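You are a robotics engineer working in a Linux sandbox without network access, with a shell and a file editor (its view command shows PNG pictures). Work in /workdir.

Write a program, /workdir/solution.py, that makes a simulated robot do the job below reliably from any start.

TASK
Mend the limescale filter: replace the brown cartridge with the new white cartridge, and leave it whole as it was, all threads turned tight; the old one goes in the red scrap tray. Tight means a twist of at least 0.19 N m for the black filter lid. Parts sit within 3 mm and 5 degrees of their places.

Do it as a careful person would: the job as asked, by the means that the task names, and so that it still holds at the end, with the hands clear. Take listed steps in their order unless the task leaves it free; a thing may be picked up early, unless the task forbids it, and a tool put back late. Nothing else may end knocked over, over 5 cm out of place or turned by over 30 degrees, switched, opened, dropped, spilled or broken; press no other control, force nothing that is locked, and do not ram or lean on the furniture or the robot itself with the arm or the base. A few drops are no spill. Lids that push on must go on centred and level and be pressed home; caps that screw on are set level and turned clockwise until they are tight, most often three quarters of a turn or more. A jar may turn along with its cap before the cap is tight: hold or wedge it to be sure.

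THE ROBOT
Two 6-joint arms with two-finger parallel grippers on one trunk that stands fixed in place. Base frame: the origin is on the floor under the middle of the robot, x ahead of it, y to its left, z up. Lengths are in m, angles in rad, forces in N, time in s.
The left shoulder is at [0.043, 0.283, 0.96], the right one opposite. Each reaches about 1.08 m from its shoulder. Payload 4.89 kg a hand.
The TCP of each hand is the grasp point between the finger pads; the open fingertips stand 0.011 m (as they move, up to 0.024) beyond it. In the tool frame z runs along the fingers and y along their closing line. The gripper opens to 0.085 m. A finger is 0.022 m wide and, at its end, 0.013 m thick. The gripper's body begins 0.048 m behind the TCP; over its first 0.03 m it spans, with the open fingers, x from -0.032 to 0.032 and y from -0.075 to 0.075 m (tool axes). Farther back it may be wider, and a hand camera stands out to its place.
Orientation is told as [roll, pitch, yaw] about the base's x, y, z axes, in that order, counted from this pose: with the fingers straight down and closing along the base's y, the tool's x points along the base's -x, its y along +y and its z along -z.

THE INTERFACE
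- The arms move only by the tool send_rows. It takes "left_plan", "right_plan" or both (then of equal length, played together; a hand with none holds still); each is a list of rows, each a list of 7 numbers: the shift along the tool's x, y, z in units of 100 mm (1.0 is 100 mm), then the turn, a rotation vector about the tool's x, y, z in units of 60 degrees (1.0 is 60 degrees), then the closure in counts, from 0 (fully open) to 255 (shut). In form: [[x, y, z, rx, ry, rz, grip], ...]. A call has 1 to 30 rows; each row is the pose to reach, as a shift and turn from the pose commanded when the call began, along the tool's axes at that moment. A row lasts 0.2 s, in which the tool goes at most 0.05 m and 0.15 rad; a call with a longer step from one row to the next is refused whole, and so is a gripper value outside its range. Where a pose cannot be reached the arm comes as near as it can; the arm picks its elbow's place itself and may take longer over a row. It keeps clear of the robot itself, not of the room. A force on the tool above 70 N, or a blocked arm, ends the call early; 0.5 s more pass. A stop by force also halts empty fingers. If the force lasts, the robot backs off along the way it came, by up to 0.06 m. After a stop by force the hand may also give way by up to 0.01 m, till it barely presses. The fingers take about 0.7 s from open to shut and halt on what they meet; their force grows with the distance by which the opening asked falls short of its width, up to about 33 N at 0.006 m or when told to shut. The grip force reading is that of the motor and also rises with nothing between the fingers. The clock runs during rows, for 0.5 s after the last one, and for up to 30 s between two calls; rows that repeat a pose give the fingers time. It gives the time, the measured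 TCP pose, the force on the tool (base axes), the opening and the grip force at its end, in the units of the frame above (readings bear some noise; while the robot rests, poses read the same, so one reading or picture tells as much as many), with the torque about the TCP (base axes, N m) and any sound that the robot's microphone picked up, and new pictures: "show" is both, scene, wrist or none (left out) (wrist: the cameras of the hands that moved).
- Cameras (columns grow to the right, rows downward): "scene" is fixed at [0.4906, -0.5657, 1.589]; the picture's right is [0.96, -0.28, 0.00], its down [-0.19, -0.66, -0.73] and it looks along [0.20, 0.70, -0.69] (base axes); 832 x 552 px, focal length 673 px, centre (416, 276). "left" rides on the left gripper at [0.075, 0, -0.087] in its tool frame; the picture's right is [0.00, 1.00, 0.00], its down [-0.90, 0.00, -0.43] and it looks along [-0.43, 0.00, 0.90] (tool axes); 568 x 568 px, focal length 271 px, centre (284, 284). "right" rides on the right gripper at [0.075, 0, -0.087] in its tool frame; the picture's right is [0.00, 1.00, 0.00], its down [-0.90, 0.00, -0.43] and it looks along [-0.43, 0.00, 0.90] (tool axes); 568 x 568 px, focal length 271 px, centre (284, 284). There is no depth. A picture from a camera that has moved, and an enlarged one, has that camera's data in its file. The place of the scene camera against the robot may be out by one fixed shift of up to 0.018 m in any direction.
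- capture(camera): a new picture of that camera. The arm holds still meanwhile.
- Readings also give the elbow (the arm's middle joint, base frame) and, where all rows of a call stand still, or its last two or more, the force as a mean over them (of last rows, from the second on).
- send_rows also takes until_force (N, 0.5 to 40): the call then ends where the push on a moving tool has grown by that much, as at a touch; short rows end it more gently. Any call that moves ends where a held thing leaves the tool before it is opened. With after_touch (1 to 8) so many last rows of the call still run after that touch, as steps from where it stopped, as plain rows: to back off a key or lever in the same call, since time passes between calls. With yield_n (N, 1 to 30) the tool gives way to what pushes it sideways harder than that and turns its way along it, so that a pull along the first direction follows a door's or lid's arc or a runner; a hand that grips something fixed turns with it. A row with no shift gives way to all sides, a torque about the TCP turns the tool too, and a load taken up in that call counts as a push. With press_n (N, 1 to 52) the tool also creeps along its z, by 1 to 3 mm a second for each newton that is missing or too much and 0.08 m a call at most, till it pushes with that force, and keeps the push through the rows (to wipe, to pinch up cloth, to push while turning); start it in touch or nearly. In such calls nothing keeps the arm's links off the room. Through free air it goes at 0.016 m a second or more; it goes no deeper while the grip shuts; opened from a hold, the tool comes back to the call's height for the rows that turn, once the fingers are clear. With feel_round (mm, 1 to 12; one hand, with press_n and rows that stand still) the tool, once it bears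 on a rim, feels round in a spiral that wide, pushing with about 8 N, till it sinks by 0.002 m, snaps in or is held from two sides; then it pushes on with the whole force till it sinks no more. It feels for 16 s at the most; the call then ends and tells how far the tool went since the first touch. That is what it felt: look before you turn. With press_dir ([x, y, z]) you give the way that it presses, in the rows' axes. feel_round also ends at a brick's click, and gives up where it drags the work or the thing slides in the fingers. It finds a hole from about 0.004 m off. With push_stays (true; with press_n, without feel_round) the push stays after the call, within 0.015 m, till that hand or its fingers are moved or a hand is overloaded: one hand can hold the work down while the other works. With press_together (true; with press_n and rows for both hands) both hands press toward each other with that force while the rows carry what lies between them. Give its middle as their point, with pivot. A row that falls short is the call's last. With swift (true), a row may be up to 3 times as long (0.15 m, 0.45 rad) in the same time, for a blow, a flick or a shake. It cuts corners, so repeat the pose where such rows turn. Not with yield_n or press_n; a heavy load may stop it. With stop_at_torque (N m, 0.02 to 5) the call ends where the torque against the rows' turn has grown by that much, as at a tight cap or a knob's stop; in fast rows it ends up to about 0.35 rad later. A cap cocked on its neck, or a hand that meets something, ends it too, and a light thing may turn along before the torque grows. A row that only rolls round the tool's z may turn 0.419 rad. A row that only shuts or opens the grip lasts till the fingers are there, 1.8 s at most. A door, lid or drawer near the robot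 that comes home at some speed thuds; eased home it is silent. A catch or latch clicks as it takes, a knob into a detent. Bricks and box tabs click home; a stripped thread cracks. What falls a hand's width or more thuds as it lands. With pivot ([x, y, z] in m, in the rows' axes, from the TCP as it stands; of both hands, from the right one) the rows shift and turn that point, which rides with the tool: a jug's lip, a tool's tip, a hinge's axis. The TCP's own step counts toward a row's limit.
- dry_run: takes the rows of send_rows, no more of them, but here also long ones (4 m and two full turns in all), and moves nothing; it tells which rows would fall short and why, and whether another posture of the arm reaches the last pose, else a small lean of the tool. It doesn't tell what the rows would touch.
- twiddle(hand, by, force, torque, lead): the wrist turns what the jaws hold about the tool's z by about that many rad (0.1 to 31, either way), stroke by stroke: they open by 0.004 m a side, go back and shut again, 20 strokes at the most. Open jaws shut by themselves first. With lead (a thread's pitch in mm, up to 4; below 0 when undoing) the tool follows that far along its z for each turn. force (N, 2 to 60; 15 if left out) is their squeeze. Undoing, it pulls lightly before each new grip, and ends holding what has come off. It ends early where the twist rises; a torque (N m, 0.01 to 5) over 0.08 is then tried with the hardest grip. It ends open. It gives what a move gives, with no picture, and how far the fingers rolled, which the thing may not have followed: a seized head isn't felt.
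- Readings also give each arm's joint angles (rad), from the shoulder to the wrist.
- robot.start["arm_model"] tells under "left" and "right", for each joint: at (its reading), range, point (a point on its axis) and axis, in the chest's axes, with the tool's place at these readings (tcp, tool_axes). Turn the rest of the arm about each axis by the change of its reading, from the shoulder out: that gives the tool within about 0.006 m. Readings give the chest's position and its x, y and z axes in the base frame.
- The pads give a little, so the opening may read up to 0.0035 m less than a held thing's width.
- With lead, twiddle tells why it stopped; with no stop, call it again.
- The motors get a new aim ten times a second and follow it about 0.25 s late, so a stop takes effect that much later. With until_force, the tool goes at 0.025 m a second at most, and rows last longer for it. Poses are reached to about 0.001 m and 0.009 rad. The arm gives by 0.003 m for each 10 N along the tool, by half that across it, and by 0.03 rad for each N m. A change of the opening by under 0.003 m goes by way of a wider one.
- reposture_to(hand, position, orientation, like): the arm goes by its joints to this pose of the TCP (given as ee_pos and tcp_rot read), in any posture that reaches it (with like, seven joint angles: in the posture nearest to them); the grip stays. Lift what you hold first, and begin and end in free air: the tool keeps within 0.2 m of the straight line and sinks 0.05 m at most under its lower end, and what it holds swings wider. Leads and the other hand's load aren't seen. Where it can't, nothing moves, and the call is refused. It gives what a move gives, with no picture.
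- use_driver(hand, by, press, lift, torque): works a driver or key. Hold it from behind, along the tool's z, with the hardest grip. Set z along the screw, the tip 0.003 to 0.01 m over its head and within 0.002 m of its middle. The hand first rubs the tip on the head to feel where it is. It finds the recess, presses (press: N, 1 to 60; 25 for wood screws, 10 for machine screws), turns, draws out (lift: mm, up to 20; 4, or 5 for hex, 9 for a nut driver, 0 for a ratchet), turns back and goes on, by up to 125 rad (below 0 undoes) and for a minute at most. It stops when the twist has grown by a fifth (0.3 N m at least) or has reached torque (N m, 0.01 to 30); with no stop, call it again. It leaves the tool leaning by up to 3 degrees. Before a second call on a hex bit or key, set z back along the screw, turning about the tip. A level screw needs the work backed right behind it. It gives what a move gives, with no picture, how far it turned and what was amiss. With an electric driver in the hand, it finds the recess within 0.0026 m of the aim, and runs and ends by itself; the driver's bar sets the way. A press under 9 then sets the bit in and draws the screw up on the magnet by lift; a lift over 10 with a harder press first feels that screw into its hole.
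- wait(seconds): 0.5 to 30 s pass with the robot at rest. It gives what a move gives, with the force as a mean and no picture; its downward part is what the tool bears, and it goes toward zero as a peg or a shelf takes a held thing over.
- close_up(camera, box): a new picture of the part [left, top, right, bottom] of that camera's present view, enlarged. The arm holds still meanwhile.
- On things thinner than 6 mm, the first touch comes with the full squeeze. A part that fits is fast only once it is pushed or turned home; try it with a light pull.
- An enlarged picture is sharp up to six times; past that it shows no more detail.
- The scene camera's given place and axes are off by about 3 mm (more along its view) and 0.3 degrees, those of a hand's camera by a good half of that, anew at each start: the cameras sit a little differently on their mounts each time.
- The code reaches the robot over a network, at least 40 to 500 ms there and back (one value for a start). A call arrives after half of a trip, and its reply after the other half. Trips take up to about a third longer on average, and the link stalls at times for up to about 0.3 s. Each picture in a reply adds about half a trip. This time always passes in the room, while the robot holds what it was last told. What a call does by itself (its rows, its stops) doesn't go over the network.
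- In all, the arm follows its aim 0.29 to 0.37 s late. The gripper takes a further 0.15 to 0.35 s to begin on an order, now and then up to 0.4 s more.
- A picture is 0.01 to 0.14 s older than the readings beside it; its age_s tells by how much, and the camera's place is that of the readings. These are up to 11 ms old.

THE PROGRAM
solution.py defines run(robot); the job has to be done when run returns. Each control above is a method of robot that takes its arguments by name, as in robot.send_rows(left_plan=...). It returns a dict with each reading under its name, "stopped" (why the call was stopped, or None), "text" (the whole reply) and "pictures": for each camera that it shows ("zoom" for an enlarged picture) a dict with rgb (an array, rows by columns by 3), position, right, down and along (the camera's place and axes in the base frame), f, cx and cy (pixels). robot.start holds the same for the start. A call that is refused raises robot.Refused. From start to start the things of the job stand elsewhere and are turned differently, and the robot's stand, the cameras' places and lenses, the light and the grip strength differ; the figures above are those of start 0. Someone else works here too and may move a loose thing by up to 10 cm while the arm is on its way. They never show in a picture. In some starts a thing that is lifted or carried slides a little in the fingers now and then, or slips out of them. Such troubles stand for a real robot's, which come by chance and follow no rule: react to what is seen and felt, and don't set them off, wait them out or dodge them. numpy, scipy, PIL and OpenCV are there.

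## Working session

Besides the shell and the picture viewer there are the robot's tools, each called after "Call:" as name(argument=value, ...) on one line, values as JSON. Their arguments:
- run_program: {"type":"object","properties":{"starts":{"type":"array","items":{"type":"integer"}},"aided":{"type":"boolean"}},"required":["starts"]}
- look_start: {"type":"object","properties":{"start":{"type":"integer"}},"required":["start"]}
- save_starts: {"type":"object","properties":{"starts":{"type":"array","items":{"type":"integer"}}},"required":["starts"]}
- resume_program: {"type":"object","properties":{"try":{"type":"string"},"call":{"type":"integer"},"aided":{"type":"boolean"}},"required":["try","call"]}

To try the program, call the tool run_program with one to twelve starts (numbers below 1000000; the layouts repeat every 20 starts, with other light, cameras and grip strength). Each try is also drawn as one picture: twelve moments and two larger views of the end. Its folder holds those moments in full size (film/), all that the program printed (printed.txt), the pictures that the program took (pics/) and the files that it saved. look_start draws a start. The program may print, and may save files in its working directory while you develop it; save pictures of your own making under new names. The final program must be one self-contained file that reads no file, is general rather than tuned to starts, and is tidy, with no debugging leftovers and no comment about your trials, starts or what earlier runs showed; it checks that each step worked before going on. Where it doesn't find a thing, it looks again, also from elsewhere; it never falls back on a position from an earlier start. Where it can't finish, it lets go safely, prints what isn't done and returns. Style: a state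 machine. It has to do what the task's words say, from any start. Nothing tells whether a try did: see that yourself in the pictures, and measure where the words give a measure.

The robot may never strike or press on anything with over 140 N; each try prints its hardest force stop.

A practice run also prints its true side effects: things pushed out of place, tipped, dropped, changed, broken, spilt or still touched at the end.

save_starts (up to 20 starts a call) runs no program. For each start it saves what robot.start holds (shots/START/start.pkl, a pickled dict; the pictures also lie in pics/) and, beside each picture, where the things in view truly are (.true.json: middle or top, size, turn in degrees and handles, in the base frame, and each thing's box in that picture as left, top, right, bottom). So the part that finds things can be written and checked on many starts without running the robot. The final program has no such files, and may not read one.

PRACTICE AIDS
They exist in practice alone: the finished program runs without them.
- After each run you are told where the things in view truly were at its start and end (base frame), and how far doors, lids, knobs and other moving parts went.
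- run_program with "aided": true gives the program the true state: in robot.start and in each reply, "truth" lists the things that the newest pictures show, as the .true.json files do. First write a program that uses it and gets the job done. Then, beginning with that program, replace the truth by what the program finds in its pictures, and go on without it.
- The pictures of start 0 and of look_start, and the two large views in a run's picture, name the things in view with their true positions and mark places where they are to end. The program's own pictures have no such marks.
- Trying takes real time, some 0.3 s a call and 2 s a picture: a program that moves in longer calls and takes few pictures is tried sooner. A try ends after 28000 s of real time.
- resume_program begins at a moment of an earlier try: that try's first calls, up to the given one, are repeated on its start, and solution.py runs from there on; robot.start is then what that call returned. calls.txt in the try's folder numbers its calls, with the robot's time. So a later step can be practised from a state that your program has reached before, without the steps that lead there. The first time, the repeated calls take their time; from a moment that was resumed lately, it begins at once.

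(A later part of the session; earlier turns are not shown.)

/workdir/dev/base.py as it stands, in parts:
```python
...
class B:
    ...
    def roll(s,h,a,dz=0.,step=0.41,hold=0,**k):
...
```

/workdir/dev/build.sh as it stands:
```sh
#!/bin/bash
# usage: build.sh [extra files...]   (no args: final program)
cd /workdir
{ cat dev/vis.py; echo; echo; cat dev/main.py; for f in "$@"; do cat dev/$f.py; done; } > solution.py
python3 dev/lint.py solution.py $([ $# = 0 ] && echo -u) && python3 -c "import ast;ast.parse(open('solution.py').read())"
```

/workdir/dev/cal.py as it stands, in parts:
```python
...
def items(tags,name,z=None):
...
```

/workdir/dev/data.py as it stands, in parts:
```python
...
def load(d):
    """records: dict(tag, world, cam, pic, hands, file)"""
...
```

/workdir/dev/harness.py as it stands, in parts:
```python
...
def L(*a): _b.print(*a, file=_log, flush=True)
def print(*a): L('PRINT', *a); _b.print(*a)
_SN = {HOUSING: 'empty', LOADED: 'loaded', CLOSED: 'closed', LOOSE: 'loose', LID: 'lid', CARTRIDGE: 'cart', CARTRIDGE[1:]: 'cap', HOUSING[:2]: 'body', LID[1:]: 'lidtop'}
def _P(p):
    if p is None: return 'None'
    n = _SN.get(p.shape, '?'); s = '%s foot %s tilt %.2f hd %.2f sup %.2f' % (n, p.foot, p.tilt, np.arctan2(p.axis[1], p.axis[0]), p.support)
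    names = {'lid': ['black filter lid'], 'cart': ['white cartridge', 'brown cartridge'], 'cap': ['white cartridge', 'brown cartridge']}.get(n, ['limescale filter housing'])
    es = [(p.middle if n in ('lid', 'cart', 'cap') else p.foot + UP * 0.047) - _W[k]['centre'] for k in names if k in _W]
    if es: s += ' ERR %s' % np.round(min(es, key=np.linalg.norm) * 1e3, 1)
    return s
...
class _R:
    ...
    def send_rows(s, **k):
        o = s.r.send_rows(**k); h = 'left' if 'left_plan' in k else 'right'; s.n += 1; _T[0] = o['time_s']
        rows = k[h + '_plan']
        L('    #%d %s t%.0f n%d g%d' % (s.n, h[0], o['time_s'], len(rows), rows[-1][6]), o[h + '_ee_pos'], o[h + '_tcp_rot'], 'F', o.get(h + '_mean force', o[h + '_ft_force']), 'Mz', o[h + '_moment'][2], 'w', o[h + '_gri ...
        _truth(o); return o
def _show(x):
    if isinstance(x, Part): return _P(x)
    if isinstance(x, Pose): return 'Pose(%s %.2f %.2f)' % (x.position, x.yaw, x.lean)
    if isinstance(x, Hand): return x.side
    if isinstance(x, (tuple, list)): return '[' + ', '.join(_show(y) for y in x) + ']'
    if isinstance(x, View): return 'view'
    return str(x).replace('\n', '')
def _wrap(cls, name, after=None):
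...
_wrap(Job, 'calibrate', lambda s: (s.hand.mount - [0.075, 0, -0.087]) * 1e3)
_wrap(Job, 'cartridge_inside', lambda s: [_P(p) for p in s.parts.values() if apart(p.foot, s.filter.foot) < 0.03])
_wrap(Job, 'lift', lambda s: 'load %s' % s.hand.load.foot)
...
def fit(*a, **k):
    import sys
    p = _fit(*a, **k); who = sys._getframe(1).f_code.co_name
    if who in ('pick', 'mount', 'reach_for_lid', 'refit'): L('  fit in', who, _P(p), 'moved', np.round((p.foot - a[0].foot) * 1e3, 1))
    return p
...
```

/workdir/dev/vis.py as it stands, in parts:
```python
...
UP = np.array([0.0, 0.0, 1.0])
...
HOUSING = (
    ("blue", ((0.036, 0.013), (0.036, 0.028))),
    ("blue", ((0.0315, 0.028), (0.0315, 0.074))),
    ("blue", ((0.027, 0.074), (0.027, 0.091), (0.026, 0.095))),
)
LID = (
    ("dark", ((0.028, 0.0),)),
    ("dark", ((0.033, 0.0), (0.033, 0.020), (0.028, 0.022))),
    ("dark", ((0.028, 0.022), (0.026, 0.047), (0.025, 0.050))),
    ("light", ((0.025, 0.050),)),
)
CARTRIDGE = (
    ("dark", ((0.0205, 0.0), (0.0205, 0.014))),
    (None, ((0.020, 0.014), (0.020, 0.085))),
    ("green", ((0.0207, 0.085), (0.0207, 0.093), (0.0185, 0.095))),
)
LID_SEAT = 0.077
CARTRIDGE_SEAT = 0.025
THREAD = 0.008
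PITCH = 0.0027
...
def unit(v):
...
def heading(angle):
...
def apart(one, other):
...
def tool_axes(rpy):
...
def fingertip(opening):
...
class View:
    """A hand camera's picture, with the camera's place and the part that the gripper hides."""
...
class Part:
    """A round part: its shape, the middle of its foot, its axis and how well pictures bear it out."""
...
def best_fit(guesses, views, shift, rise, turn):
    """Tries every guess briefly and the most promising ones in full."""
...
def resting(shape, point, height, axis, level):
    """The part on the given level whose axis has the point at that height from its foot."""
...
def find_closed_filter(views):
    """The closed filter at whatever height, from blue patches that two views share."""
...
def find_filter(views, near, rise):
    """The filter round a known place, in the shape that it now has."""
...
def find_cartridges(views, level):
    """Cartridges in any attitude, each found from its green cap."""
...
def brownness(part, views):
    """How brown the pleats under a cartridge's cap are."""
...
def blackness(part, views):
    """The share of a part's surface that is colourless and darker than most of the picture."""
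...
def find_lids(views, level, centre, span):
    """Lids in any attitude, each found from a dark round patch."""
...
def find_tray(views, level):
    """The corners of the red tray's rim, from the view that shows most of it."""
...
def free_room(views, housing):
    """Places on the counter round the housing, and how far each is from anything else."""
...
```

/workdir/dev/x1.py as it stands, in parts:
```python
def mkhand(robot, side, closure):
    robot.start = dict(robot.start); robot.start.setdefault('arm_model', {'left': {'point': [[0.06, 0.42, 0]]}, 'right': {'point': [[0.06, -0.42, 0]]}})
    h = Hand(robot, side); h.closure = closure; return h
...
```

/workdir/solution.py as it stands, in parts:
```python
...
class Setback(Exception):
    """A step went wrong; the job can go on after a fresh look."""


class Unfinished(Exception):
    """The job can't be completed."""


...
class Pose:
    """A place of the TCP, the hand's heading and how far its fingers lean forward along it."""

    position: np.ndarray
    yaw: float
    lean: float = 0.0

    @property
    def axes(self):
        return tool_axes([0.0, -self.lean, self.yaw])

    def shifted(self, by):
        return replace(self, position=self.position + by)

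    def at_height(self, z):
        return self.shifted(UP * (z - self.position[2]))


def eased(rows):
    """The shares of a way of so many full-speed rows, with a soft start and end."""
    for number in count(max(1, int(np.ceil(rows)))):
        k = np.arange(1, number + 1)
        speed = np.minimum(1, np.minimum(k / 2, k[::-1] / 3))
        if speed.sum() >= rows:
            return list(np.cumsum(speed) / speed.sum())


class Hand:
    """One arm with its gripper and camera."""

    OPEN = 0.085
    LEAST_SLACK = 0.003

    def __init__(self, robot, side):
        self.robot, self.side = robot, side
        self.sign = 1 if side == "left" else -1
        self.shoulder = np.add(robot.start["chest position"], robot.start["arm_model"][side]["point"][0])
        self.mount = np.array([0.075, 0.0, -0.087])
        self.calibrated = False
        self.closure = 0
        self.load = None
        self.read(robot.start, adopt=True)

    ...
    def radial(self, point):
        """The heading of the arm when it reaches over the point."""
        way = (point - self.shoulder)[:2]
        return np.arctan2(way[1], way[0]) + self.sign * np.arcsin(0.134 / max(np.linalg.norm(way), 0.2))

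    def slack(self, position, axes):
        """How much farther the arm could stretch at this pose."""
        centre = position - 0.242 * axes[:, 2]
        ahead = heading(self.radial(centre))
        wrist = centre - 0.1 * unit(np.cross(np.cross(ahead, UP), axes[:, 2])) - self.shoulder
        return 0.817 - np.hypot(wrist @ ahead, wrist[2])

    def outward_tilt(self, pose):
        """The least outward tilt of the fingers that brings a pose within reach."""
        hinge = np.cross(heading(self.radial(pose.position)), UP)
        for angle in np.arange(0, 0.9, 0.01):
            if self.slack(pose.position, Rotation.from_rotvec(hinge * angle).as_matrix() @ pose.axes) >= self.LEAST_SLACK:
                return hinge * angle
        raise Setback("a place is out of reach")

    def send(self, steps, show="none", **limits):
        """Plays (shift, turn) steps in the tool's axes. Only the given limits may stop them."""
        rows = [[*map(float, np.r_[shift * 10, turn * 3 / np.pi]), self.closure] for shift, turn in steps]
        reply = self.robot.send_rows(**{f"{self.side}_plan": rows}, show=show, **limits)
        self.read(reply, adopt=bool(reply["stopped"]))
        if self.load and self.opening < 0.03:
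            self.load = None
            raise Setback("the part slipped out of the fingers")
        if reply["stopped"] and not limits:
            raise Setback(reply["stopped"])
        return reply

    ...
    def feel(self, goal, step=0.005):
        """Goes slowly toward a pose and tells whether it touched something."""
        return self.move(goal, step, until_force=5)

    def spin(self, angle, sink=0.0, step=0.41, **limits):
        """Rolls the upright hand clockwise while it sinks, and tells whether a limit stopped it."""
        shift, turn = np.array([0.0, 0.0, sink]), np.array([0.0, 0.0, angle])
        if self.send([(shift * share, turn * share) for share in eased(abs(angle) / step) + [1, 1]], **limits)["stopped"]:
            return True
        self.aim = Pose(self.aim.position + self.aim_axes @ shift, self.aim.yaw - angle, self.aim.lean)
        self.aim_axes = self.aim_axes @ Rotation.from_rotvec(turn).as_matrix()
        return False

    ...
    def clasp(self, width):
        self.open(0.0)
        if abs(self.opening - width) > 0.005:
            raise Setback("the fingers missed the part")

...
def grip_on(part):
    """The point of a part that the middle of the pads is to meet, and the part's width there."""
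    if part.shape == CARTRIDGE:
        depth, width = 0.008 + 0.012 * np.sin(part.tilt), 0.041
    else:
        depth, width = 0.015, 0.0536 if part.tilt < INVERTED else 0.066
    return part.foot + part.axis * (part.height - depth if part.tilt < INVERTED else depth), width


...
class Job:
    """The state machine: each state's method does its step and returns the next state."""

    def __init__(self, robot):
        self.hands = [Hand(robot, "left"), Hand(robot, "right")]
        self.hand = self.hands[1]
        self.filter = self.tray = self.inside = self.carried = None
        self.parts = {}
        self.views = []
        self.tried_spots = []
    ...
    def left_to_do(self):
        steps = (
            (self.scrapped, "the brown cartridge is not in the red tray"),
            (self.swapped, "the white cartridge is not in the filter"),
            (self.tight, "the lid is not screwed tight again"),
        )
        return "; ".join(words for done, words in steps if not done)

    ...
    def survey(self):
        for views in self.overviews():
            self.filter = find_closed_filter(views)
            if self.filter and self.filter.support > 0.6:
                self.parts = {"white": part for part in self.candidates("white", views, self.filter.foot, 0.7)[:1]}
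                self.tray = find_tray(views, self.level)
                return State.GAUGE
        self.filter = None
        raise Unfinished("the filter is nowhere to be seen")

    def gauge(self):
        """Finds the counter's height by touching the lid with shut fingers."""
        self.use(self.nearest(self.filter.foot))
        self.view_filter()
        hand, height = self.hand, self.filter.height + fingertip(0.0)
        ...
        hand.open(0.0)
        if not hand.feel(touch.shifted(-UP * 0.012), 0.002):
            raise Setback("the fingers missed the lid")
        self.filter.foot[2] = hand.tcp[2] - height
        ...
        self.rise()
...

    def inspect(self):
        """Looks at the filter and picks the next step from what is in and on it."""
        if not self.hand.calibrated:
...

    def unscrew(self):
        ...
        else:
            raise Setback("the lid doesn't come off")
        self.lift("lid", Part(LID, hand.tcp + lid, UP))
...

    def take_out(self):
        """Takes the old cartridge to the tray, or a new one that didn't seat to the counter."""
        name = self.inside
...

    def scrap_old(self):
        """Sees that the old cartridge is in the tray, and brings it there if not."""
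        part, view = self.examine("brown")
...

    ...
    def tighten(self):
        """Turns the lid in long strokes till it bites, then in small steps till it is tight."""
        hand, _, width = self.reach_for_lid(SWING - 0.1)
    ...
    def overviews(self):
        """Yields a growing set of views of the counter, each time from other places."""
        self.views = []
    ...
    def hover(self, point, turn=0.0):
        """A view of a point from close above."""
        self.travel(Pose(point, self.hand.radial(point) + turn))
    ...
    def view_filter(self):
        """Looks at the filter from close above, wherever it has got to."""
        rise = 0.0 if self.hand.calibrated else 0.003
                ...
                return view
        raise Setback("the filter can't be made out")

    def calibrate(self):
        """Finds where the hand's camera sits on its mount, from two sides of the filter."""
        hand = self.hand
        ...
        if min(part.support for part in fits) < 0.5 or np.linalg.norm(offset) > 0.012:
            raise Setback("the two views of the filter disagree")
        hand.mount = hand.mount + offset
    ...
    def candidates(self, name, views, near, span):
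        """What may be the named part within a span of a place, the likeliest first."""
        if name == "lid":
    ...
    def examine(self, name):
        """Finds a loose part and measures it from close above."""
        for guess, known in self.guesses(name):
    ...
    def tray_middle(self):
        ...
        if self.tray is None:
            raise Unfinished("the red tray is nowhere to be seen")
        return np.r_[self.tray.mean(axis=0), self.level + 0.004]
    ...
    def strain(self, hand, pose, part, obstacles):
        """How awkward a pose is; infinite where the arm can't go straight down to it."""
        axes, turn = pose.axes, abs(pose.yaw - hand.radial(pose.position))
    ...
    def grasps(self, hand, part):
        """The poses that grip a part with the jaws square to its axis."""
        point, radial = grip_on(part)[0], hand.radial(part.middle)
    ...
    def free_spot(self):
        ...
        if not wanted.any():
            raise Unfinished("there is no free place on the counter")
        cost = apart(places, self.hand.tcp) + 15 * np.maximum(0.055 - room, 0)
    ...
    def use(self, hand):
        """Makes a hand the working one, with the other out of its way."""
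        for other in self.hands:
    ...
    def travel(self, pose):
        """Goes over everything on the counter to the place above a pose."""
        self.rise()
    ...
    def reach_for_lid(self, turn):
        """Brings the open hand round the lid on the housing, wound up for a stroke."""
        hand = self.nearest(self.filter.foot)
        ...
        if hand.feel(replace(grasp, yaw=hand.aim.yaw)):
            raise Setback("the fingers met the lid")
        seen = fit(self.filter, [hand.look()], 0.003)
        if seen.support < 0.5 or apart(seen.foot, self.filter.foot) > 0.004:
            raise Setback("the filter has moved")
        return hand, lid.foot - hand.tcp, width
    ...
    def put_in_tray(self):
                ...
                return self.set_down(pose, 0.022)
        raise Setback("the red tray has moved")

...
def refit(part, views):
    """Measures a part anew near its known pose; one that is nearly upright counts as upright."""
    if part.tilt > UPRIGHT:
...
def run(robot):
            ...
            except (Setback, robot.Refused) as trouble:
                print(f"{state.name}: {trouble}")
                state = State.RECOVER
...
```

```bash
cd /workdir; python3 - <<'E'
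s=open('dev/vis.py').read()
s=s.replace('''LID_SEAT = 0.077
''','''HELD_CARTRIDGE = (
    ("light", ((0.0192, 0.014), (0.0192, 0.016))),
    (None, ((0.020, 0.017), (0.020, 0.085))),
    CARTRIDGE[2],
)
RIM = 0.095
LID_SEAT = 0.077
''')
open('dev/vis.py','w').write(s)
E
cat > dev/main.py <<'E'
class Setback(Exception):
    """A step went wrong; the job can go on after a fresh look."""


class Unfinished(Exception):
    """The job can't be completed."""


@dataclass
class Pose:
    """A place of the TCP, the hand's heading and how far its fingers lean forward along it."""

    position: np.ndarray
    yaw: float
    lean: float = 0.0

    @property
    def axes(self):
        return tool_axes([0.0, -self.lean, self.yaw])

    def shifted(self, by):
        return replace(self, position=self.position + by)

    def at_height(self, z):
        return self.shifted(UP * (z - self.position[2]))

    def toward(self, goal, share):
        ends = (self.position, goal.position), (self.yaw, goal.yaw), (self.lean, goal.lean)
        return Pose(*(start + share * (end - start) for start, end in ends))


def eased(rows):
    """The shares of a way of so many full-speed rows, with a soft start and end."""
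    for number in count(max(1, int(np.ceil(rows)))):
        k = np.arange(1, number + 1)
        speed = np.minimum(1, np.minimum(k / 2, k[::-1] / 3))
        if speed.sum() >= rows:
            return np.r_[np.cumsum(speed) / speed.sum(), 1, 1]


def in_hand(part, position, axes):
    """A part in the frame of the tool whose jaws have centred it."""
    centred = np.array([1.0, 0.0, 1.0])
    return Part(part.shape, (part.foot - position) @ axes * centred, unit(part.axis @ axes * centred))


OPEN = 0.085
LEAST_SLACK = 0.003


class Hand:
    """One arm with its gripper and camera."""

    def __init__(self, robot, side):
        self.robot, self.side = robot, side
        self.sign = 1 if side == "left" else -1
        self.shoulder = np.add(robot.start["chest position"], robot.start["arm_model"][side]["point"][0])
        self.mount = np.array([0.075, 0.0, -0.087])
        self.calibrated = False
        self.closure = 0
        self.load = None
        self.read(robot.start, adopt=True)

    def read(self, reply, adopt):
        """Takes in the readings and, where told, adopts the measured pose as the commanded one."""
        readings = {key.split("_", 1)[1]: value for key, value in reply.items() if key.startswith(self.side + "_")}
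        self.tcp, self.axes = np.array(readings["ee_pos"]), tool_axes(readings["tcp_rot"])
        self.opening = readings["grip_width"]
        self.force = np.array(readings.get("mean force", readings["ft_force"]))
        self.moment = np.array(readings["moment"])
        if adopt:
            _, pitch, yaw = readings["tcp_rot"]
            turns = round((self.radial(self.tcp) + self.sign * readings["joint angles"][6] - yaw) / (2 * np.pi))
            self.aim, self.aim_axes = Pose(self.tcp, yaw + 2 * np.pi * turns, -pitch), self.axes

    @property
    def twist(self):
        return abs(self.moment[2])

    @property
    def holding(self):
        """The held part in the base frame."""
        return Part(self.load.shape, self.tcp + self.axes @ self.load.foot, self.axes @ self.load.axis)

    def radial(self, point):
        """The heading of the arm when it reaches over the point."""
        way = (point - self.shoulder)[:2]
        return np.arctan2(way[1], way[0]) + self.sign * np.arcsin(0.134 / max(np.linalg.norm(way), 0.2))

    def slack(self, position, axes):
        """How much farther the arm could stretch at this pose."""
        centre = position - 0.242 * axes[:, 2]
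        ahead = heading(self.radial(centre))
        wrist = centre - 0.1 * unit(np.cross(np.cross(ahead, UP), axes[:, 2])) - self.shoulder
        return 0.817 - np.hypot(wrist @ ahead, wrist[2])

    def outward_tilt(self, pose):
        """The least outward tilt of the fingers that brings a pose within reach."""
        hinge = np.cross(heading(self.radial(pose.position)), UP)
        for angle in np.arange(0, 0.9, 0.01):
            if self.slack(pose.position, Rotation.from_rotvec(hinge * angle).as_matrix() @ pose.axes) >= LEAST_SLACK:
                return hinge * angle
        raise Setback("a place is out of reach")

    def send(self, steps, show="none", **limits):
        """Plays (shift, turn) steps in the tool's axes. Only the given limits may stop them."""
        rows = [[*map(float, np.r_[shift * 10, turn * 3 / np.pi]), self.closure] for shift, turn in steps]
        reply = self.robot.send_rows(**{f"{self.side}_plan": rows}, show=show, **limits)
        stop = reply["stopped"] or ""
        self.read(reply, adopt=bool(stop))
        if self.load and (self.opening < 0.03 or "left the tool" in stop):
            self.load = None
            raise Setback("the part slipped out of the fingers")
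        if stop and not (limits and "asked" in stop):
            raise Setback(stop)
        return reply

    def move(self, goal, step=0.045, **limits):
        """Goes straight to a pose and tells whether a touch stopped it."""
        start, knots = self.aim, np.linspace(0, 1, 4)
        way = goal.position - start.position
        tilts = [Rotation.from_matrix(self.aim_axes @ start.axes.T).as_rotvec()]
        tilts = np.array(tilts + [self.outward_tilt(start.toward(goal, knot)) for knot in knots[1:]])

        def pose_at(share):
            pose = start.toward(goal, share)
            tilt = Rotation.from_rotvec([np.interp(share, knots, part) for part in tilts.T])
            return pose, tilt.as_matrix() @ pose.axes

        angle = np.hypot(goal.yaw - start.yaw, goal.lean - start.lean)
        angle += 3 * np.linalg.norm(np.diff(tilts, axis=0), axis=1).max()
        shares = eased(max(np.linalg.norm(way) / step, angle / 0.14))
        for leg in np.array_split(shares, np.ceil(len(shares) / 22)):
            to_tool = self.aim_axes.T
            steps = [
                (to_tool @ (pose.position - self.aim.position), Rotation.from_matrix(to_tool @ axes).as_rotvec())
                for pose, axes in map(pose_at, leg)
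            ]
            if self.send(steps, **limits)["stopped"]:
                self.aim, self.aim_axes = pose_at((self.tcp - start.position) @ way / (way @ way))
                return True
            self.aim, self.aim_axes = pose_at(leg[-1])
        return False

    def feel(self, goal, step=0.005):
        """Goes slowly toward a pose and tells whether it touched something."""
        return self.move(goal, step, until_force=5)

    def spin(self, angle, sink=0.0, step=0.41, **limits):
        """Rolls the upright hand clockwise while it sinks, and tells whether a limit stopped it."""
        shift, turn = np.array([0.0, 0.0, sink]), np.array([0.0, 0.0, angle])
        if self.send([(shift * share, turn * share) for share in eased(abs(angle) / step)], **limits)["stopped"]:
            return True
        self.aim = Pose(self.aim.position + self.aim_axes @ shift, self.aim.yaw - angle, self.aim.lean)
        self.aim_axes = self.aim_axes @ Rotation.from_rotvec(turn).as_matrix()
        return False

    def rest(self, rows=1, show="none"):
        return self.send([(np.zeros(3), np.zeros(3))] * rows, show)

    def open(self, width=OPEN):
        self.load = None
        closure = round(255 * (1 - min(width / OPEN, 1)))
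        if closure != self.closure:
            self.closure = closure
            self.rest()

    def clasp(self, width):
        self.open(0.0)
        if abs(self.opening - width) > 0.005:
            raise Setback("the fingers missed the part")

    def contact(self, z):
        """Where on the level z the held part bears, told by force and torque under a light push."""
        self.move(self.aim.shifted(-UP * 0.003), 0.002)
        readings = []
        for _ in range(3):
            self.rest(3)
            readings.append((self.force, self.moment))
        force, moment = np.mean(readings, axis=0)
        down = UP * (z - self.tcp[2])
        return self.tcp + down + np.cross(UP, moment - np.cross(down, force)) / max(force[2], 1.0)

    def look(self):
        picture = self.rest(show="wrist")["pictures"][self.side]
        return View(picture, self.tcp, self.axes, self.opening, self.mount)

    def park(self):
        home = Pose(self.shoulder + [0.44, 0.0, 0.19], 0.0)
        if np.linalg.norm(self.aim.position - home.position) > 0.01:
            self.move(home)


UPRIGHT = 0.12
INVERTED = 2.3
LYING = {CARTRIDGE: np.pi / 2, LID: 1.81}
SHAPES = {"black lid": LID, "brown cartridge": CARTRIDGE, "white cartridge": CARTRIDGE}
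COVER, OLD, NEW = SHAPES
SWING = 2.45
TIGHT = 0.3
TURNS = (0, 0.5, -0.5, 1, -1, 1.5, -1.5)
LEANS = (0, 0.1, 0.2, 0.3, 0.45, 0.6, -0.2, -0.45, -0.65, -0.8, -0.9, -1.0)

# The hand as balls (x, y, z, radius) in the tool's frame: fingertips, knuckles, body, camera, wrist.
HAND_BALLS = np.array(
    [[0, side * 0.04, 0.006, 0.012] for side in (-1, 1)]
    + [[0, side * 0.055, -0.03, 0.02] for side in (-1, 1)]
    + [[0, side * 0.045, -0.065, 0.033] for side in (-1, 1)]
    + [[0.075, 0, -0.087, 0.035], [0, 0, -0.15, 0.045], [0, 0, -0.24, 0.06]]
)


def grip_on(part):
    """The point of a part that the middle of the pads is to meet, and the part's width there."""
    if part.shape == CARTRIDGE:
        depth, width = 0.008 + 0.012 * np.sin(part.tilt), 0.041
    else:
        depth, width = 0.015, 0.0536 if part.tilt < INVERTED else 0.066
    return part.foot + part.axis * (part.height - depth if part.tilt < INVERTED else depth), width


def grasps(hand, part):
    """The poses that grip a part with the jaws square to its axis."""
    if np.sin(part.tilt) < UPRIGHT:
        yaws = hand.radial(part.middle) + np.array(TURNS + (2.3, -2.3))
    else:
        yaws = np.arctan2(part.axis[1], part.axis[0]) + np.pi * np.arange(-1, 2)
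    for yaw, lean in product(yaws, LEANS):
        pose = Pose(grip_on(part)[0], yaw, lean)
        yield pose.shifted(-0.01 * pose.axes[:, 2])


def releases(hand, load, goal):
    """The poses that put a held part at its goal."""
    tilt_in_hand = np.arctan2(-load.axis[0], -load.axis[2])
    turns = TURNS
    if goal.pointing is not None:
        turns = [goal.pointing - (tilt_in_hand < 0) * np.copysign(np.pi, goal.pointing)]
    for turn in turns:
        pose = Pose(goal.place, hand.radial(goal.place) + turn, tilt_in_hand - np.copysign(goal.tilt, tilt_in_hand))
        part = resting(load.shape, goal.place, load.height / 2, pose.axes @ load.axis, goal.place[2])
        yield replace(pose, position=part.foot - pose.axes @ load.foot)


def refit(part, views):
    """Measures a part anew near its known pose; one that is nearly upright counts as upright."""
    if part.tilt > UPRIGHT:
        part = fit(part, views, 0.004, 0.003, 0.08, 9)
    if part.tilt <= UPRIGHT:
        part = fit(Part(part.shape, part.middle - UP * part.height / 2, UP), views, 0.004, 0.003, 0, 9)
    return part


@dataclass
class Goal:
    """Where a part is to rest, at what tilt and, if it matters, how its top points from the arm's heading."""

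    place: np.ndarray
    tilt: float = 0.0
    pointing: float = None


class State(Enum):
    SURVEY = auto()
    GAUGE = auto()
    INSPECT = auto()
    UNSCREW = auto()
    TAKE_OUT = auto()
    SCRAP_OLD = auto()
    INSERT_NEW = auto()
    FIT_LID = auto()
    TIGHTEN = auto()
    RECOVER = auto()
    WITHDRAW = auto()
    END = auto()


class Job:
    """The state machine: each state's method does its step and returns the next state."""

    def __init__(self, robot):
        self.refused = robot.Refused
        self.hands = [Hand(robot, "left"), Hand(robot, "right")]
        self.hand = self.hands[1]
        self.filter = self.tray = self.occupant = self.carried = self.goal = None
        self.parts = {}
        self.views = []
        self.bad_spots = []
        self.visits = dict.fromkeys(State, 0)
        self.gauged = self.scrapped = self.swapped = self.tight = False

    @property
    def level(self):
        return self.filter.foot[2]

    def step(self, state):
        self.visits[state] += 1
        try:
            if self.visits[state] > {State.INSPECT: 30, State.RECOVER: 14}.get(state, 8):
                raise Unfinished("the step keeps failing")
            return getattr(self, state.name.lower())()
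        except (Setback, self.refused) as trouble:
            print(f"{state.name}: {trouble}")
            return state if state is State.WITHDRAW else State.RECOVER
        except Unfinished as reason:
            print(f"{state.name}: giving up, as {reason}")
            return State.END if state is State.WITHDRAW else State.WITHDRAW

    def report(self):
        steps = (
            (self.scrapped, "the brown cartridge is not in the red tray"),
            (self.swapped, "the white cartridge is not in the filter"),
            (self.tight, "the lid is not screwed tight again"),
        )
        undone = "; ".join(words for done, words in steps if not done)
        return f"Not done: {undone}." if undone else "Done: cartridge replaced, lid tight, old cartridge in the red tray."

    # States

    def survey(self):
        for views in self.overviews():
            found = find_closed_filter(views)
            if found and found.support > 0.6:
                self.filter = found
                self.parts = {NEW: part for part in self.candidates(NEW, views, found.foot, 0.7)[:1]}
                self.tray = find_tray(views, self.level)
                return State.GAUGE
        raise Unfinished("the filter is nowhere to be seen")

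    def gauge(self):
        """Finds the counter's height by touching the lid with shut fingers."""
        self.use(self.nearest(self.filter.foot))
        self.view_filter()
        hand, height = self.hand, self.filter.height + fingertip(0.0)
        hand.open(0.0)
        if not hand.feel(Pose(self.filter.foot + UP * (height - 0.012), hand.aim.yaw), 0.002):
            raise Setback("the fingers missed the lid")
        self.filter.foot[2] = hand.tcp[2] - height
        self.gauged = True
        self.rise()
        hand.open()
        return State.INSPECT

    def inspect(self):
        """Looks at the filter and picks the next step from what is in and on it."""
        self.use(self.hand)
        self.occupant = self.find_occupant(self.view_filter())
        part = self.parts.get(self.occupant)
        if self.occupant == COVER:
            gap = part.foot[2] - self.level - LID_SEAT - (0 if self.tight else THREAD)
            if not self.swapped or gap > 0.0035 or part.tilt > UPRIGHT:
                return State.UNSCREW
            return State.WITHDRAW if self.tight else State.TIGHTEN
        self.swapped = self.occupant == NEW and part.foot[2] - self.level - CARTRIDGE_SEAT < 0.0035
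        if part and not self.swapped:
            return State.TAKE_OUT
        if not self.scrapped:
            return State.SCRAP_OLD
        return State.FIT_LID if self.swapped else State.INSERT_NEW

    def unscrew(self):
        """Each stroke rises a little more than the thread: once nothing pulls back, the lid is off."""
        self.tight = self.swapped = False
        hand, width = self.reach_for_lid(-SWING)
        lid, pull = self.parts[COVER].foot - hand.tcp, 0.0025
        for _ in range(7):
            hand.clasp(width)
            hand.spin(-2 * SWING, -PITCH * SWING / np.pi - pull)
            if hand.force[2] > -3.5:
                self.lift(COVER, Part(LID, hand.tcp + lid, UP))
                self.put_down(Goal(self.free_spot(hand.tcp)))
                return State.INSPECT
            hand.open(width + 0.018)
            hand.spin(2 * SWING, pull)
        raise Setback("the lid doesn't come off")

    def take_out(self):
        """Takes the old cartridge to the tray, or a new one that didn't seat to the counter."""
        if self.occupant == OLD:
            self.pick(OLD, Goal(self.tray_middle()))
            self.put_in_tray()
            return State.SCRAP_OLD
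        self.pick(NEW, Goal(self.free_spot(self.filter.foot)))
        self.put_down(self.goal)
        return State.INSPECT

    def scrap_old(self):
        """Sees that the old cartridge is in the tray, and brings it there if not."""
        part, view = self.examine(OLD)
        rim = find_tray([view], self.level)
        self.tray = self.tray if rim is None else rim
        middle = self.tray_middle()
        if cv2.pointPolygonTest(self.tray, tuple(part.middle[:2]), True) > 0.02 and part.lowest < self.level + 0.015:
            self.scrapped = True
            return State.INSPECT
        self.pick(OLD, Goal(middle, np.pi / 2 * round(part.tilt / (np.pi / 2))))
        self.put_in_tray()
        return State.SCRAP_OLD

    def insert_new(self):
        if not self.stands(NEW):
            return State.INSERT_NEW
        seated = self.bring_over_housing(NEW, CARTRIDGE_SEAT)
        self.enter_bore(seated)
        self.set_down(seated.toward(self.hand.aim, 0.5).at_height(seated.position[2]), 0.012)
        return State.INSPECT

    def fit_lid(self):
        if not self.stands(COVER):
            return State.FIT_LID
        self.set_down(self.bring_over_housing(COVER, LID_SEAT + THREAD), 0.012)
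        return State.INSPECT

    def tighten(self):
        """Turns the lid in long strokes till it bites, then in small steps till it is tight."""
        hand, width = self.reach_for_lid(SWING - 0.1)
        start, stroke = hand.aim, 2 * SWING - 0.2
        for _ in range(7):
            hand.clasp(width)
            bites = hand.spin(stroke, PITCH * stroke / (2 * np.pi) + 0.001, 0.2, stop_at_torque=0.15)
            while (bites or hand.twist > 0.1) and not self.tight and hand.aim.yaw > start.yaw - stroke - 0.55:
                bites = hand.spin(0.04)
                self.tight = hand.twist >= TIGHT
            height = hand.tcp[2]
            hand.open(width + 0.018)
            if self.tight:
                self.rise()
                hand.open()
                return State.INSPECT
            hand.spin(hand.aim.yaw - start.yaw, hand.aim.position[2] - height)
        return State.UNSCREW

    def recover(self):
        """Frees the hand; a part that fell is first looked for under the place where it was lost."""
        hand = self.hand
        if hand.load:
            self.put_down(Goal(self.free_spot(hand.tcp), self.goal.tilt))
        elif self.filter:
            if self.carried:
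                self.parts[self.carried] = resting(SHAPES[self.carried], hand.tcp, 0, UP, self.level)
            hand.open(max(hand.opening + 0.02, 0.06))
            self.rise()
        self.carried = None
        hand.open()
        return State.INSPECT if self.gauged else State.SURVEY

    def withdraw(self):
        self.recover()
        for hand in self.hands:
            hand.park()
        return State.END

    # Looking

    def overviews(self):
        """Yields a growing set of views of the counter, each time from other places."""
        self.views = []
        stations = (0.6, 0.19, 0.22, 0.0, 0.3), (0.68, 0.02, 0.2, 0.6, 0.2), (0.5, 0.2, 0.3, -0.5, 0.55)
        for ahead, inward, height, yaw, lean in stations:
            for hand in sorted(self.hands, key=lambda hand: hand is not self.hand):
                hand.move(Pose(hand.shoulder + [ahead, -hand.sign * inward, height], hand.sign * yaw, lean))
                self.views.append(hand.look())
            yield self.views

    def hover(self, point, turn=0.0):
        """A view of a point from close above."""
        self.travel(Pose(point, self.hand.radial(point) + turn))
        return self.hand.look()

    def view_filter(self):
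        """Looks at the filter from close above, wherever it has got to."""
        rise = 0.0 if self.hand.calibrated else 0.003
        for _ in range(4):
            known = self.filter.foot
            view = self.hover(known)
            seen = find_filter([view], known, rise)
            close = seen.support > 0.35
            if not close:
                found = (find_filter(views, known, rise) for views in self.overviews())
                seen = next((part for part in found if part.support > 0.45), None)
                if seen is None:
                    raise Unfinished("the filter is nowhere to be seen")
                self.clear_way()
            if self.gauged:
                seen.foot[2] = known[2]
            self.filter = seen
            if close and apart(seen.foot, known) < 0.02:
                return view
        raise Setback("the filter can't be made out")

    def calibrate(self):
        """Finds where the hand's camera sits on its mount, from two sides of the filter."""
        views = [self.view_filter(), self.hover(self.filter.foot, -SWING)]
        fits = [fit(self.filter, [view], 0.004, 0.003, rounds=9) for view in views]
        model = np.vstack([np.c_[np.eye(3)[:, :2], -view.tool] for view in views])
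        seen = np.concatenate([part.foot - UP * self.level for part in fits])
        place, offset = np.split(np.linalg.lstsq(model, seen, rcond=None)[0], [2])
        if min(part.support for part in fits) < 0.35 or np.linalg.norm(offset) > 0.012:
            raise Setback("the two views of the filter disagree")
        self.filter.foot[:2] = place
        self.hand.mount = self.hand.mount + offset
        self.hand.calibrated = True

    def find_occupant(self, view):
        """The part that is topmost on or in the housing, if any."""
        foot = self.filter.foot
        caps = [Part(CARTRIDGE[1:], foot + UP * (CARTRIDGE_SEAT + h), UP) for h in (0, 0.012, 0.025, 0.04, 0.06)]
        cap = best_fit(caps, [view], 0.003, 0.006, 0)
        if cap.support > 0.55:
            name = OLD if brownness(cap, [view]) > 0.25 else NEW
            self.parts[name] = replace(cap, shape=CARTRIDGE)
            return name
        lids = [Part(LID, foot + UP * (LID_SEAT + h), UP) for h in (0, THREAD, 0.018, 0.03, 0.043)]
        lid = best_fit(lids, [view], 0.003, 0.004, 0.06)
        if lid.support * blackness(lid, [view]) > 0.5:
            self.parts[COVER] = refit(lid, [view])
            return COVER
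        return None

    def candidates(self, name, views, near, span):
        """What may be the named part within a span of a place, the likeliest first."""
        if name == COVER:
            found = [part for part in find_lids(views, self.level, near, span) if part.support > 0.45]
        else:
            found = find_cartridges(views, self.level)
            found = [part for part in found if (brownness(part, views) > 0.25) == (name == OLD)]
        return [
            part
            for part in found
            if apart(part.middle, near) < span
            and -0.012 < part.lowest - self.level < 0.11
            and apart(part.middle, self.nearest(part.middle).shoulder) < 1.0
        ]

    def guesses(self, name):
        """Yields where a part may be and whether it was last seen there."""
        if name in self.parts:
            yield self.parts.pop(name), True
        for views in self.overviews():
            for part in self.candidates(name, views, self.filter.foot, 0.6)[:3]:
                yield part, False

    def examine(self, name):
        """Finds a loose part and measures it from close above."""
        for guess, known in self.guesses(name):
            within_sight = apart(guess.middle, self.hand.shoulder) < 0.93
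            self.use(self.hand if within_sight else self.nearest(guess.middle))
            views = [self.hover(guess.middle)]
            part = refit(guess, views)
            if not known or part.support < 0.55:
                views.append(self.hover(guess.middle, 1.8))
                found = self.candidates(name, views, guess.middle, 0.17)
                if not found:
                    continue
                views[0] = self.hover(found[0].middle)
                part = refit(found[0], views)
            self.parts[name] = part
            return part, views[0]
        raise Unfinished(f"the {name} is nowhere to be seen")

    def tray_middle(self):
        if self.tray is None:
            rims = (find_tray(views, self.level) for views in self.overviews())
            self.tray = next((rim for rim in rims if rim is not None), None)
            self.clear_way()
        if self.tray is None:
            raise Unfinished("the red tray is nowhere to be seen")
        return np.r_[self.tray.mean(axis=0), self.level + 0.004]

    # Planning

    def nearest(self, point):
        return min(self.hands, key=lambda hand: apart(point, hand.shoulder))

    def travel_height(self, load):
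        return self.level + (0.212 if load and load.shape == CARTRIDGE else 0.185)

    def obstacles(self, name):
        """All that the hand is to keep clear of while it handles the named part, as balls."""
        around = [part for other, part in self.parts.items() if other != name] + [self.filter]
        balls = [[*(part.foot + part.axis * h), r] for part in around for _, rings in part.shape for r, h in rings]
        balls.append([*self.filter.foot, 0.07])
        if self.tray is not None:
            sides = np.linspace(self.tray, np.roll(self.tray, 1, axis=0), 9).reshape(-1, 2)
            balls += [[x, y, self.level + 0.025, 0.01] for x, y in sides]
        return np.array(balls)

    def strain(self, hand, pose, part, obstacles):
        """How awkward a pose is; infinite where the arm can't go straight down to it."""
        axes, turn = pose.axes, abs(pose.yaw - hand.radial(pose.position))
        centres = pose.position + HAND_BALLS[:, :3] @ axes.T
        if turn > 2.6 or not -1.05 < pose.lean < 0.95 or centres[-1, 0] > max(pose.position[0], self.filter.foot[0]) + 0.03:
            return np.inf
        slack = min(hand.slack(pose.at_height(z).position, axes) for z in (pose.position[2], self.travel_height(part)))
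        if slack < LEAST_SLACK:
            return np.inf
        gaps = np.linalg.norm(centres[:, None] - obstacles[:, :3], axis=2) - HAND_BALLS[:, 3:] - obstacles[:, 3]
        gap = min(gaps.min(), (centres[:, 2] - HAND_BALLS[:, 3] - self.level)[2:].min())
        return abs(pose.lean) + pose.lean**2 + 0.1 * turn + 10 * max(0.02 - slack, 0) + 60 * max(0.008 - gap, 0)

    def plan(self, name, goal):
        """The hand and grasp that best take a part up and bring it to its goal, if any can."""
        part, obstacles = self.parts[name], self.obstacles(name)
        best, least = None, np.inf
        for hand in self.hands:
            for grasp in grasps(hand, part):
                cost = self.strain(hand, grasp, part, obstacles) + 0.1 * (hand is not self.hand)
                if cost < least:
                    poses = releases(hand, in_hand(part, grasp.position, grasp.axes), goal)
                    cost += min(self.strain(hand, pose, part, obstacles) for pose in poses)
                if cost < least:
                    best, least = (hand, grasp), cost
        return best

    def best_release(self, goal):
        hand, obstacles = self.hand, self.obstacles(self.carried)
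        self.goal = goal
        return min(releases(hand, hand.load, goal), key=lambda pose: self.strain(hand, pose, hand.load, obstacles))

    def free_spot(self, near):
        """A clear place on the counter within the working hand's reach."""
        foot = self.filter.foot
        places, room = free_room(self.views, foot)
        wanted = (room > 0.036) & (apart(places, foot) > 0.14) & (places[..., 0] < foot[0] + 0.03)
        wanted &= apart(places, self.hand.shoulder) < 0.84
        for part in self.parts.values():
            wanted &= apart(places, part.middle) > 0.12
        for spot in self.bad_spots:
            wanted &= apart(places, spot) > 0.05
        if not wanted.any():
            raise Unfinished("there is no free place on the counter")
        cost = apart(places, near) + 15 * np.maximum(0.055 - room, 0)
        return places[wanted][np.argmin(cost[wanted])]

    # Handling

    def clear_way(self):
        for hand in self.hands:
            if hand is not self.hand:
                hand.park()

    def use(self, hand):
        """Makes a hand the working one, with the other out of its way."""
        self.hand = hand
        self.clear_way()
        if self.gauged and not hand.calibrated:
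            self.calibrate()

    def rise(self):
        hand, height = self.hand, self.travel_height(self.hand.load)
        if hand.aim.position[2] < height - 0.002:
            hand.move(hand.aim.at_height(height), 0.025)

    def travel(self, pose):
        """Goes over everything on the counter to the place above a pose."""
        self.rise()
        self.hand.move(pose.at_height(self.travel_height(self.hand.load)))

    def reach_for_lid(self, turn):
        """Brings the open hand round the lid on the housing, wound up for a stroke."""
        hand = self.nearest(self.filter.foot)
        if hand is not self.hand:
            self.use(hand)
            self.view_filter()
        lid = self.parts[COVER]
        lid.foot[:2] = self.filter.foot[:2]
        point, width = grip_on(lid)
        grasp = Pose(point + UP * 0.01, hand.radial(point) + turn)
        self.travel(grasp)
        if hand.feel(grasp):
            raise Setback("the fingers met the lid")
        if fit(lid, [hand.look()], 0.002, 0.001).support < 0.45:
            raise Setback("the filter has moved")
        return hand, width

    def pick(self, name, *goals):
        """Takes up a part for the first of the goals that a hand can bring it to."""
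        for self.goal in goals:
            plan = self.plan(name, self.goal)
            if plan:
                break
        else:
            raise Unfinished(f"the {name} is out of reach")
        (hand, grasp), part = plan, self.parts[name]
        width = grip_on(part)[1]
        self.use(hand)
        self.travel(grasp)
        hand.open(width + 0.028)
        if hand.feel(grasp):
            raise Setback(f"the fingers met something at the {name}")
        visible = part.shape[1:] if name == self.occupant else part.shape
        seen = fit(replace(part, shape=visible), [hand.look()], 0.003, 0.001)
        if seen.support < 0.45 or apart(seen.foot, part.foot) > 0.006:
            raise Setback(f"the {name} has moved")
        hand.clasp(width)
        self.lift(name, replace(part, foot=(part.foot + seen.foot) / 2))

    def lift(self, name, part):
        hand = self.hand
        del self.parts[name]
        self.carried, self.occupant = name, None
        hand.load = in_hand(part, hand.tcp, hand.axes)
        if hand.move(hand.aim.shifted(UP * 0.03), 0.004, until_force=10):
            hand.load = None
            raise Setback(f"the {name} is stuck")
        self.rise()

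    def set_down(self, pose, leeway):
        """Lowers the held part till it bears, and lets go only where that is as expected."""
        hand = self.hand
        touched = hand.feel(pose.shifted(UP * 0.02)) or hand.feel(pose.shifted(-UP * 0.01), 0.0025)
        if not touched or hand.tcp[2] - pose.position[2] > leeway:
            raise Setback(f"the {self.carried} didn't come to rest where it should")
        self.parts[self.carried] = hand.holding
        self.carried = None
        hand.open(hand.opening + 0.028)
        self.rise()
        hand.open()

    def put_down(self, goal):
        pose = self.best_release(goal)
        self.travel(pose)
        self.bad_spots.append(goal.place)
        self.set_down(pose, 0.022)
        self.bad_spots.pop()

    def put_in_tray(self):
        for _ in range(3):
            pose = self.best_release(replace(self.goal, place=self.tray_middle()))
            self.travel(pose)
            self.tray = find_tray([self.hand.look()], self.level)
            if self.tray is None:
                break
            if apart(self.tray_middle(), self.goal.place) < 0.02:
                return self.set_down(pose, 0.022)
        raise Setback("the red tray has moved")

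    def stands(self, name):
        """Tells whether a part stands upright; if not, takes it one move nearer to that."""
        part, _ = self.examine(name)
        if part.tilt <= UPRIGHT:
            return True
        spot, lying = self.free_spot(part.middle), LYING[part.shape]
        if part.tilt > INVERTED:
            self.pick(name, Goal(spot, lying), Goal(spot, np.pi))
        else:
            self.pick(name, Goal(spot), Goal(spot, lying, np.copysign(2.3, spot[1] - self.filter.foot[1])))
        self.put_down(self.goal)
        return False

    def bring_over_housing(self, name, seat):
        """Carries a part over the housing, sees how it sits in the fingers and gives the pose that seats it."""
        self.pick(name, Goal(self.filter.foot + UP * seat))
        hand = self.hand
        self.travel(self.best_release(Goal(self.filter.foot + UP * seat)))
        view = hand.look()
        body = fit(replace(self.filter, shape=HOUSING[:2]), [view], 0.003)
        if body.support < 0.22 or apart(body.foot, self.filter.foot) > 0.004:
            raise Setback("the filter has moved")
        held = fit(replace(hand.holding, shape=HELD_CARTRIDGE if name == NEW else LID), [view], 0.002, 0.004, 0.04, 10)
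        hand.load = in_hand(replace(held, shape=SHAPES[name]), hand.tcp, hand.axes)
        if held.support < 0.3 or held.tilt > 0.2:
            raise Setback(f"the {name} sits askew in the fingers")
        pose = self.best_release(self.goal)
        self.travel(pose)
        return pose

    def enter_bore(self, seated):
        """Leads the held cartridge's foot past the rim, stepping away from wherever it bears on it."""
        hand, mouth = self.hand, self.filter.foot + UP * RIM
        at_rim = seated.position[2] + RIM - CARTRIDGE_SEAT
        hand.feel(seated.at_height(at_rim + 0.006))
        for _ in range(3):
            if apart(hand.holding.foot, mouth) > 0.0007:
                hand.move(hand.aim.shifted((mouth - hand.holding.foot) * [1, 1, 0]))
        for _ in range(8):
            if not hand.feel(hand.aim.at_height(at_rim - 0.014), 0.002):
                return
            away = unit(mouth - hand.contact(mouth[2]))
            hand.move(hand.aim.shifted(UP * 0.007))
            hand.move(hand.aim.shifted(away * 0.002))
        raise Setback("the cartridge doesn't find the bore")


def run(robot):
    job, state = Job(robot), State.SURVEY
    while state is not State.END:
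        state = job.step(state)
    print(job.report())
E
python3 - <<'E'
s=open('/workdir/dev/harness.py').read()
s=s.replace("_wrap(Job, 'cartridge_inside', lambda s: [_P(p) for p in s.parts.values() if apart(p.foot, s.filter.foot) < 0.03])","_wrap(Job, 'find_occupant', lambda s: [_P(p) for p in s.parts.values() if apart(p.foot, s.filter.foot) < 0.03]); _wrap(Hand, 'contact')")
s=s.replace("('pick', 'mount', 'reach_for_lid', 'refit')","('pick', 'bring_over_housing', 'reach_for_lid')")
s=s.replace("CARTRIDGE[1:]: 'cap',","CARTRIDGE[1:]: 'cap', HELD_CARTRIDGE: 'cap',")
s=s.replace("o[h + '_joint angles'][3::3], 'PIC'","o[h + '_joint angles'][3::3], 'PIC'").replace("o['stopped'][:110]","o['stopped'][:90]")
s=s.replace("    if isinstance(x, Hand)","    if isinstance(x, Goal): return 'Goal(%s %.2f %s)' % (x.place, x.tilt, x.pointing)\n    if isinstance(x, Hand)")
s+='''_move = Hand.move
def _mv(s, *a, **k):
    r = _move(s, *a, **k)
    if not r: L('       e', np.round((s.tcp - s.aim.position) * 1e3, 1), np.round(Rotation.from_matrix(s.axes @ s.aim_axes.T).as_rotvec() * 1e3))
    return r
Hand.move = _mv
'''
open('/workdir/dev/harness.py','w').write(s)
E
dev/build.sh; dev/build.sh harness
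```

```text
unused local tip in __init__
unused local side in __init__
unused local circle in outline
unused local circle in blackness
unused local to_tool in move
unused local foot in find_occupant
unused globals []
unused attrs ['__init__', 'fit_lid', 'gauge', 'insert_new', 'inspect', 'pose_at', 'run', 'scrap_old', 'survey', 'take_out', 'tighten', 'unscrew', 'withdraw']
lint done
lint done
```

```bash
cd /workdir; ls; ls dev runs; wc -l dev/*.py; cat dev/build.sh
```

```text
dev
pics
runs
shots
solution.py
start0
view
dev:
base.py
build.sh
cal.py
cal2.py
cal3.py
cal4.py
cal5.py
cal6.py
data.py
e1.py
e2.py
e3.py
e4.py
e5.py
harness.py
lint.py
lv.py
main.py
mont.py
ov.py
t1.py
t2.py
t2b.py
t3.py
t4.py
t5.py
t6.py
t7.py
vis.py
x1.py

runs:
002_start0
003_start0
004_start0
005_start1
005_start10
005_start11
005_start12
005_start2
005_start3
005_start4
005_start5
005_start6
005_start7
005_start8
005_start9
007_start20
007_start21
007_start22
007_start23
007_start28
007_start33
007_start34
007_start35
007_start36
007_start37
007_start38
007_start39
008_start18
008_start4
009_start18
   58 dev/base.py
   33 dev/cal.py
   28 dev/cal2.py
   22 dev/cal3.py
   16 dev/cal4.py
   33 dev/cal5.py
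   18 dev/cal6.py
   20 dev/data.py
   27 dev/e1.py
   31 dev/e2.py
   67 dev/e3.py
   24 dev/e4.py
   54 dev/e5.py
   66 dev/harness.py
   21 dev/lint.py
   22 dev/lv.py
  789 dev/main.py
   14 dev/mont.py
   16 dev/ov.py
   22 dev/t1.py
   19 dev/t2.py
   19 dev/t2b.py
   11 dev/t3.py
   18 dev/t4.py
   23 dev/t5.py
   13 dev/t6.py
   15 dev/t7.py
  397 dev/vis.py
   24 dev/x1.py
 1920 total
#!/bin/bash
# usage: build.sh [extra files...]   (no args: final program)
cd /workdir
{ cat dev/vis.py; echo; echo; cat dev/main.py; for f in "$@"; do cat dev/$f.py; done; } > solution.py
python3 dev/lint.py solution.py $([ $# = 0 ] && echo -u) && python3 -c "import ast;ast.parse(open('solution.py').read())"
```

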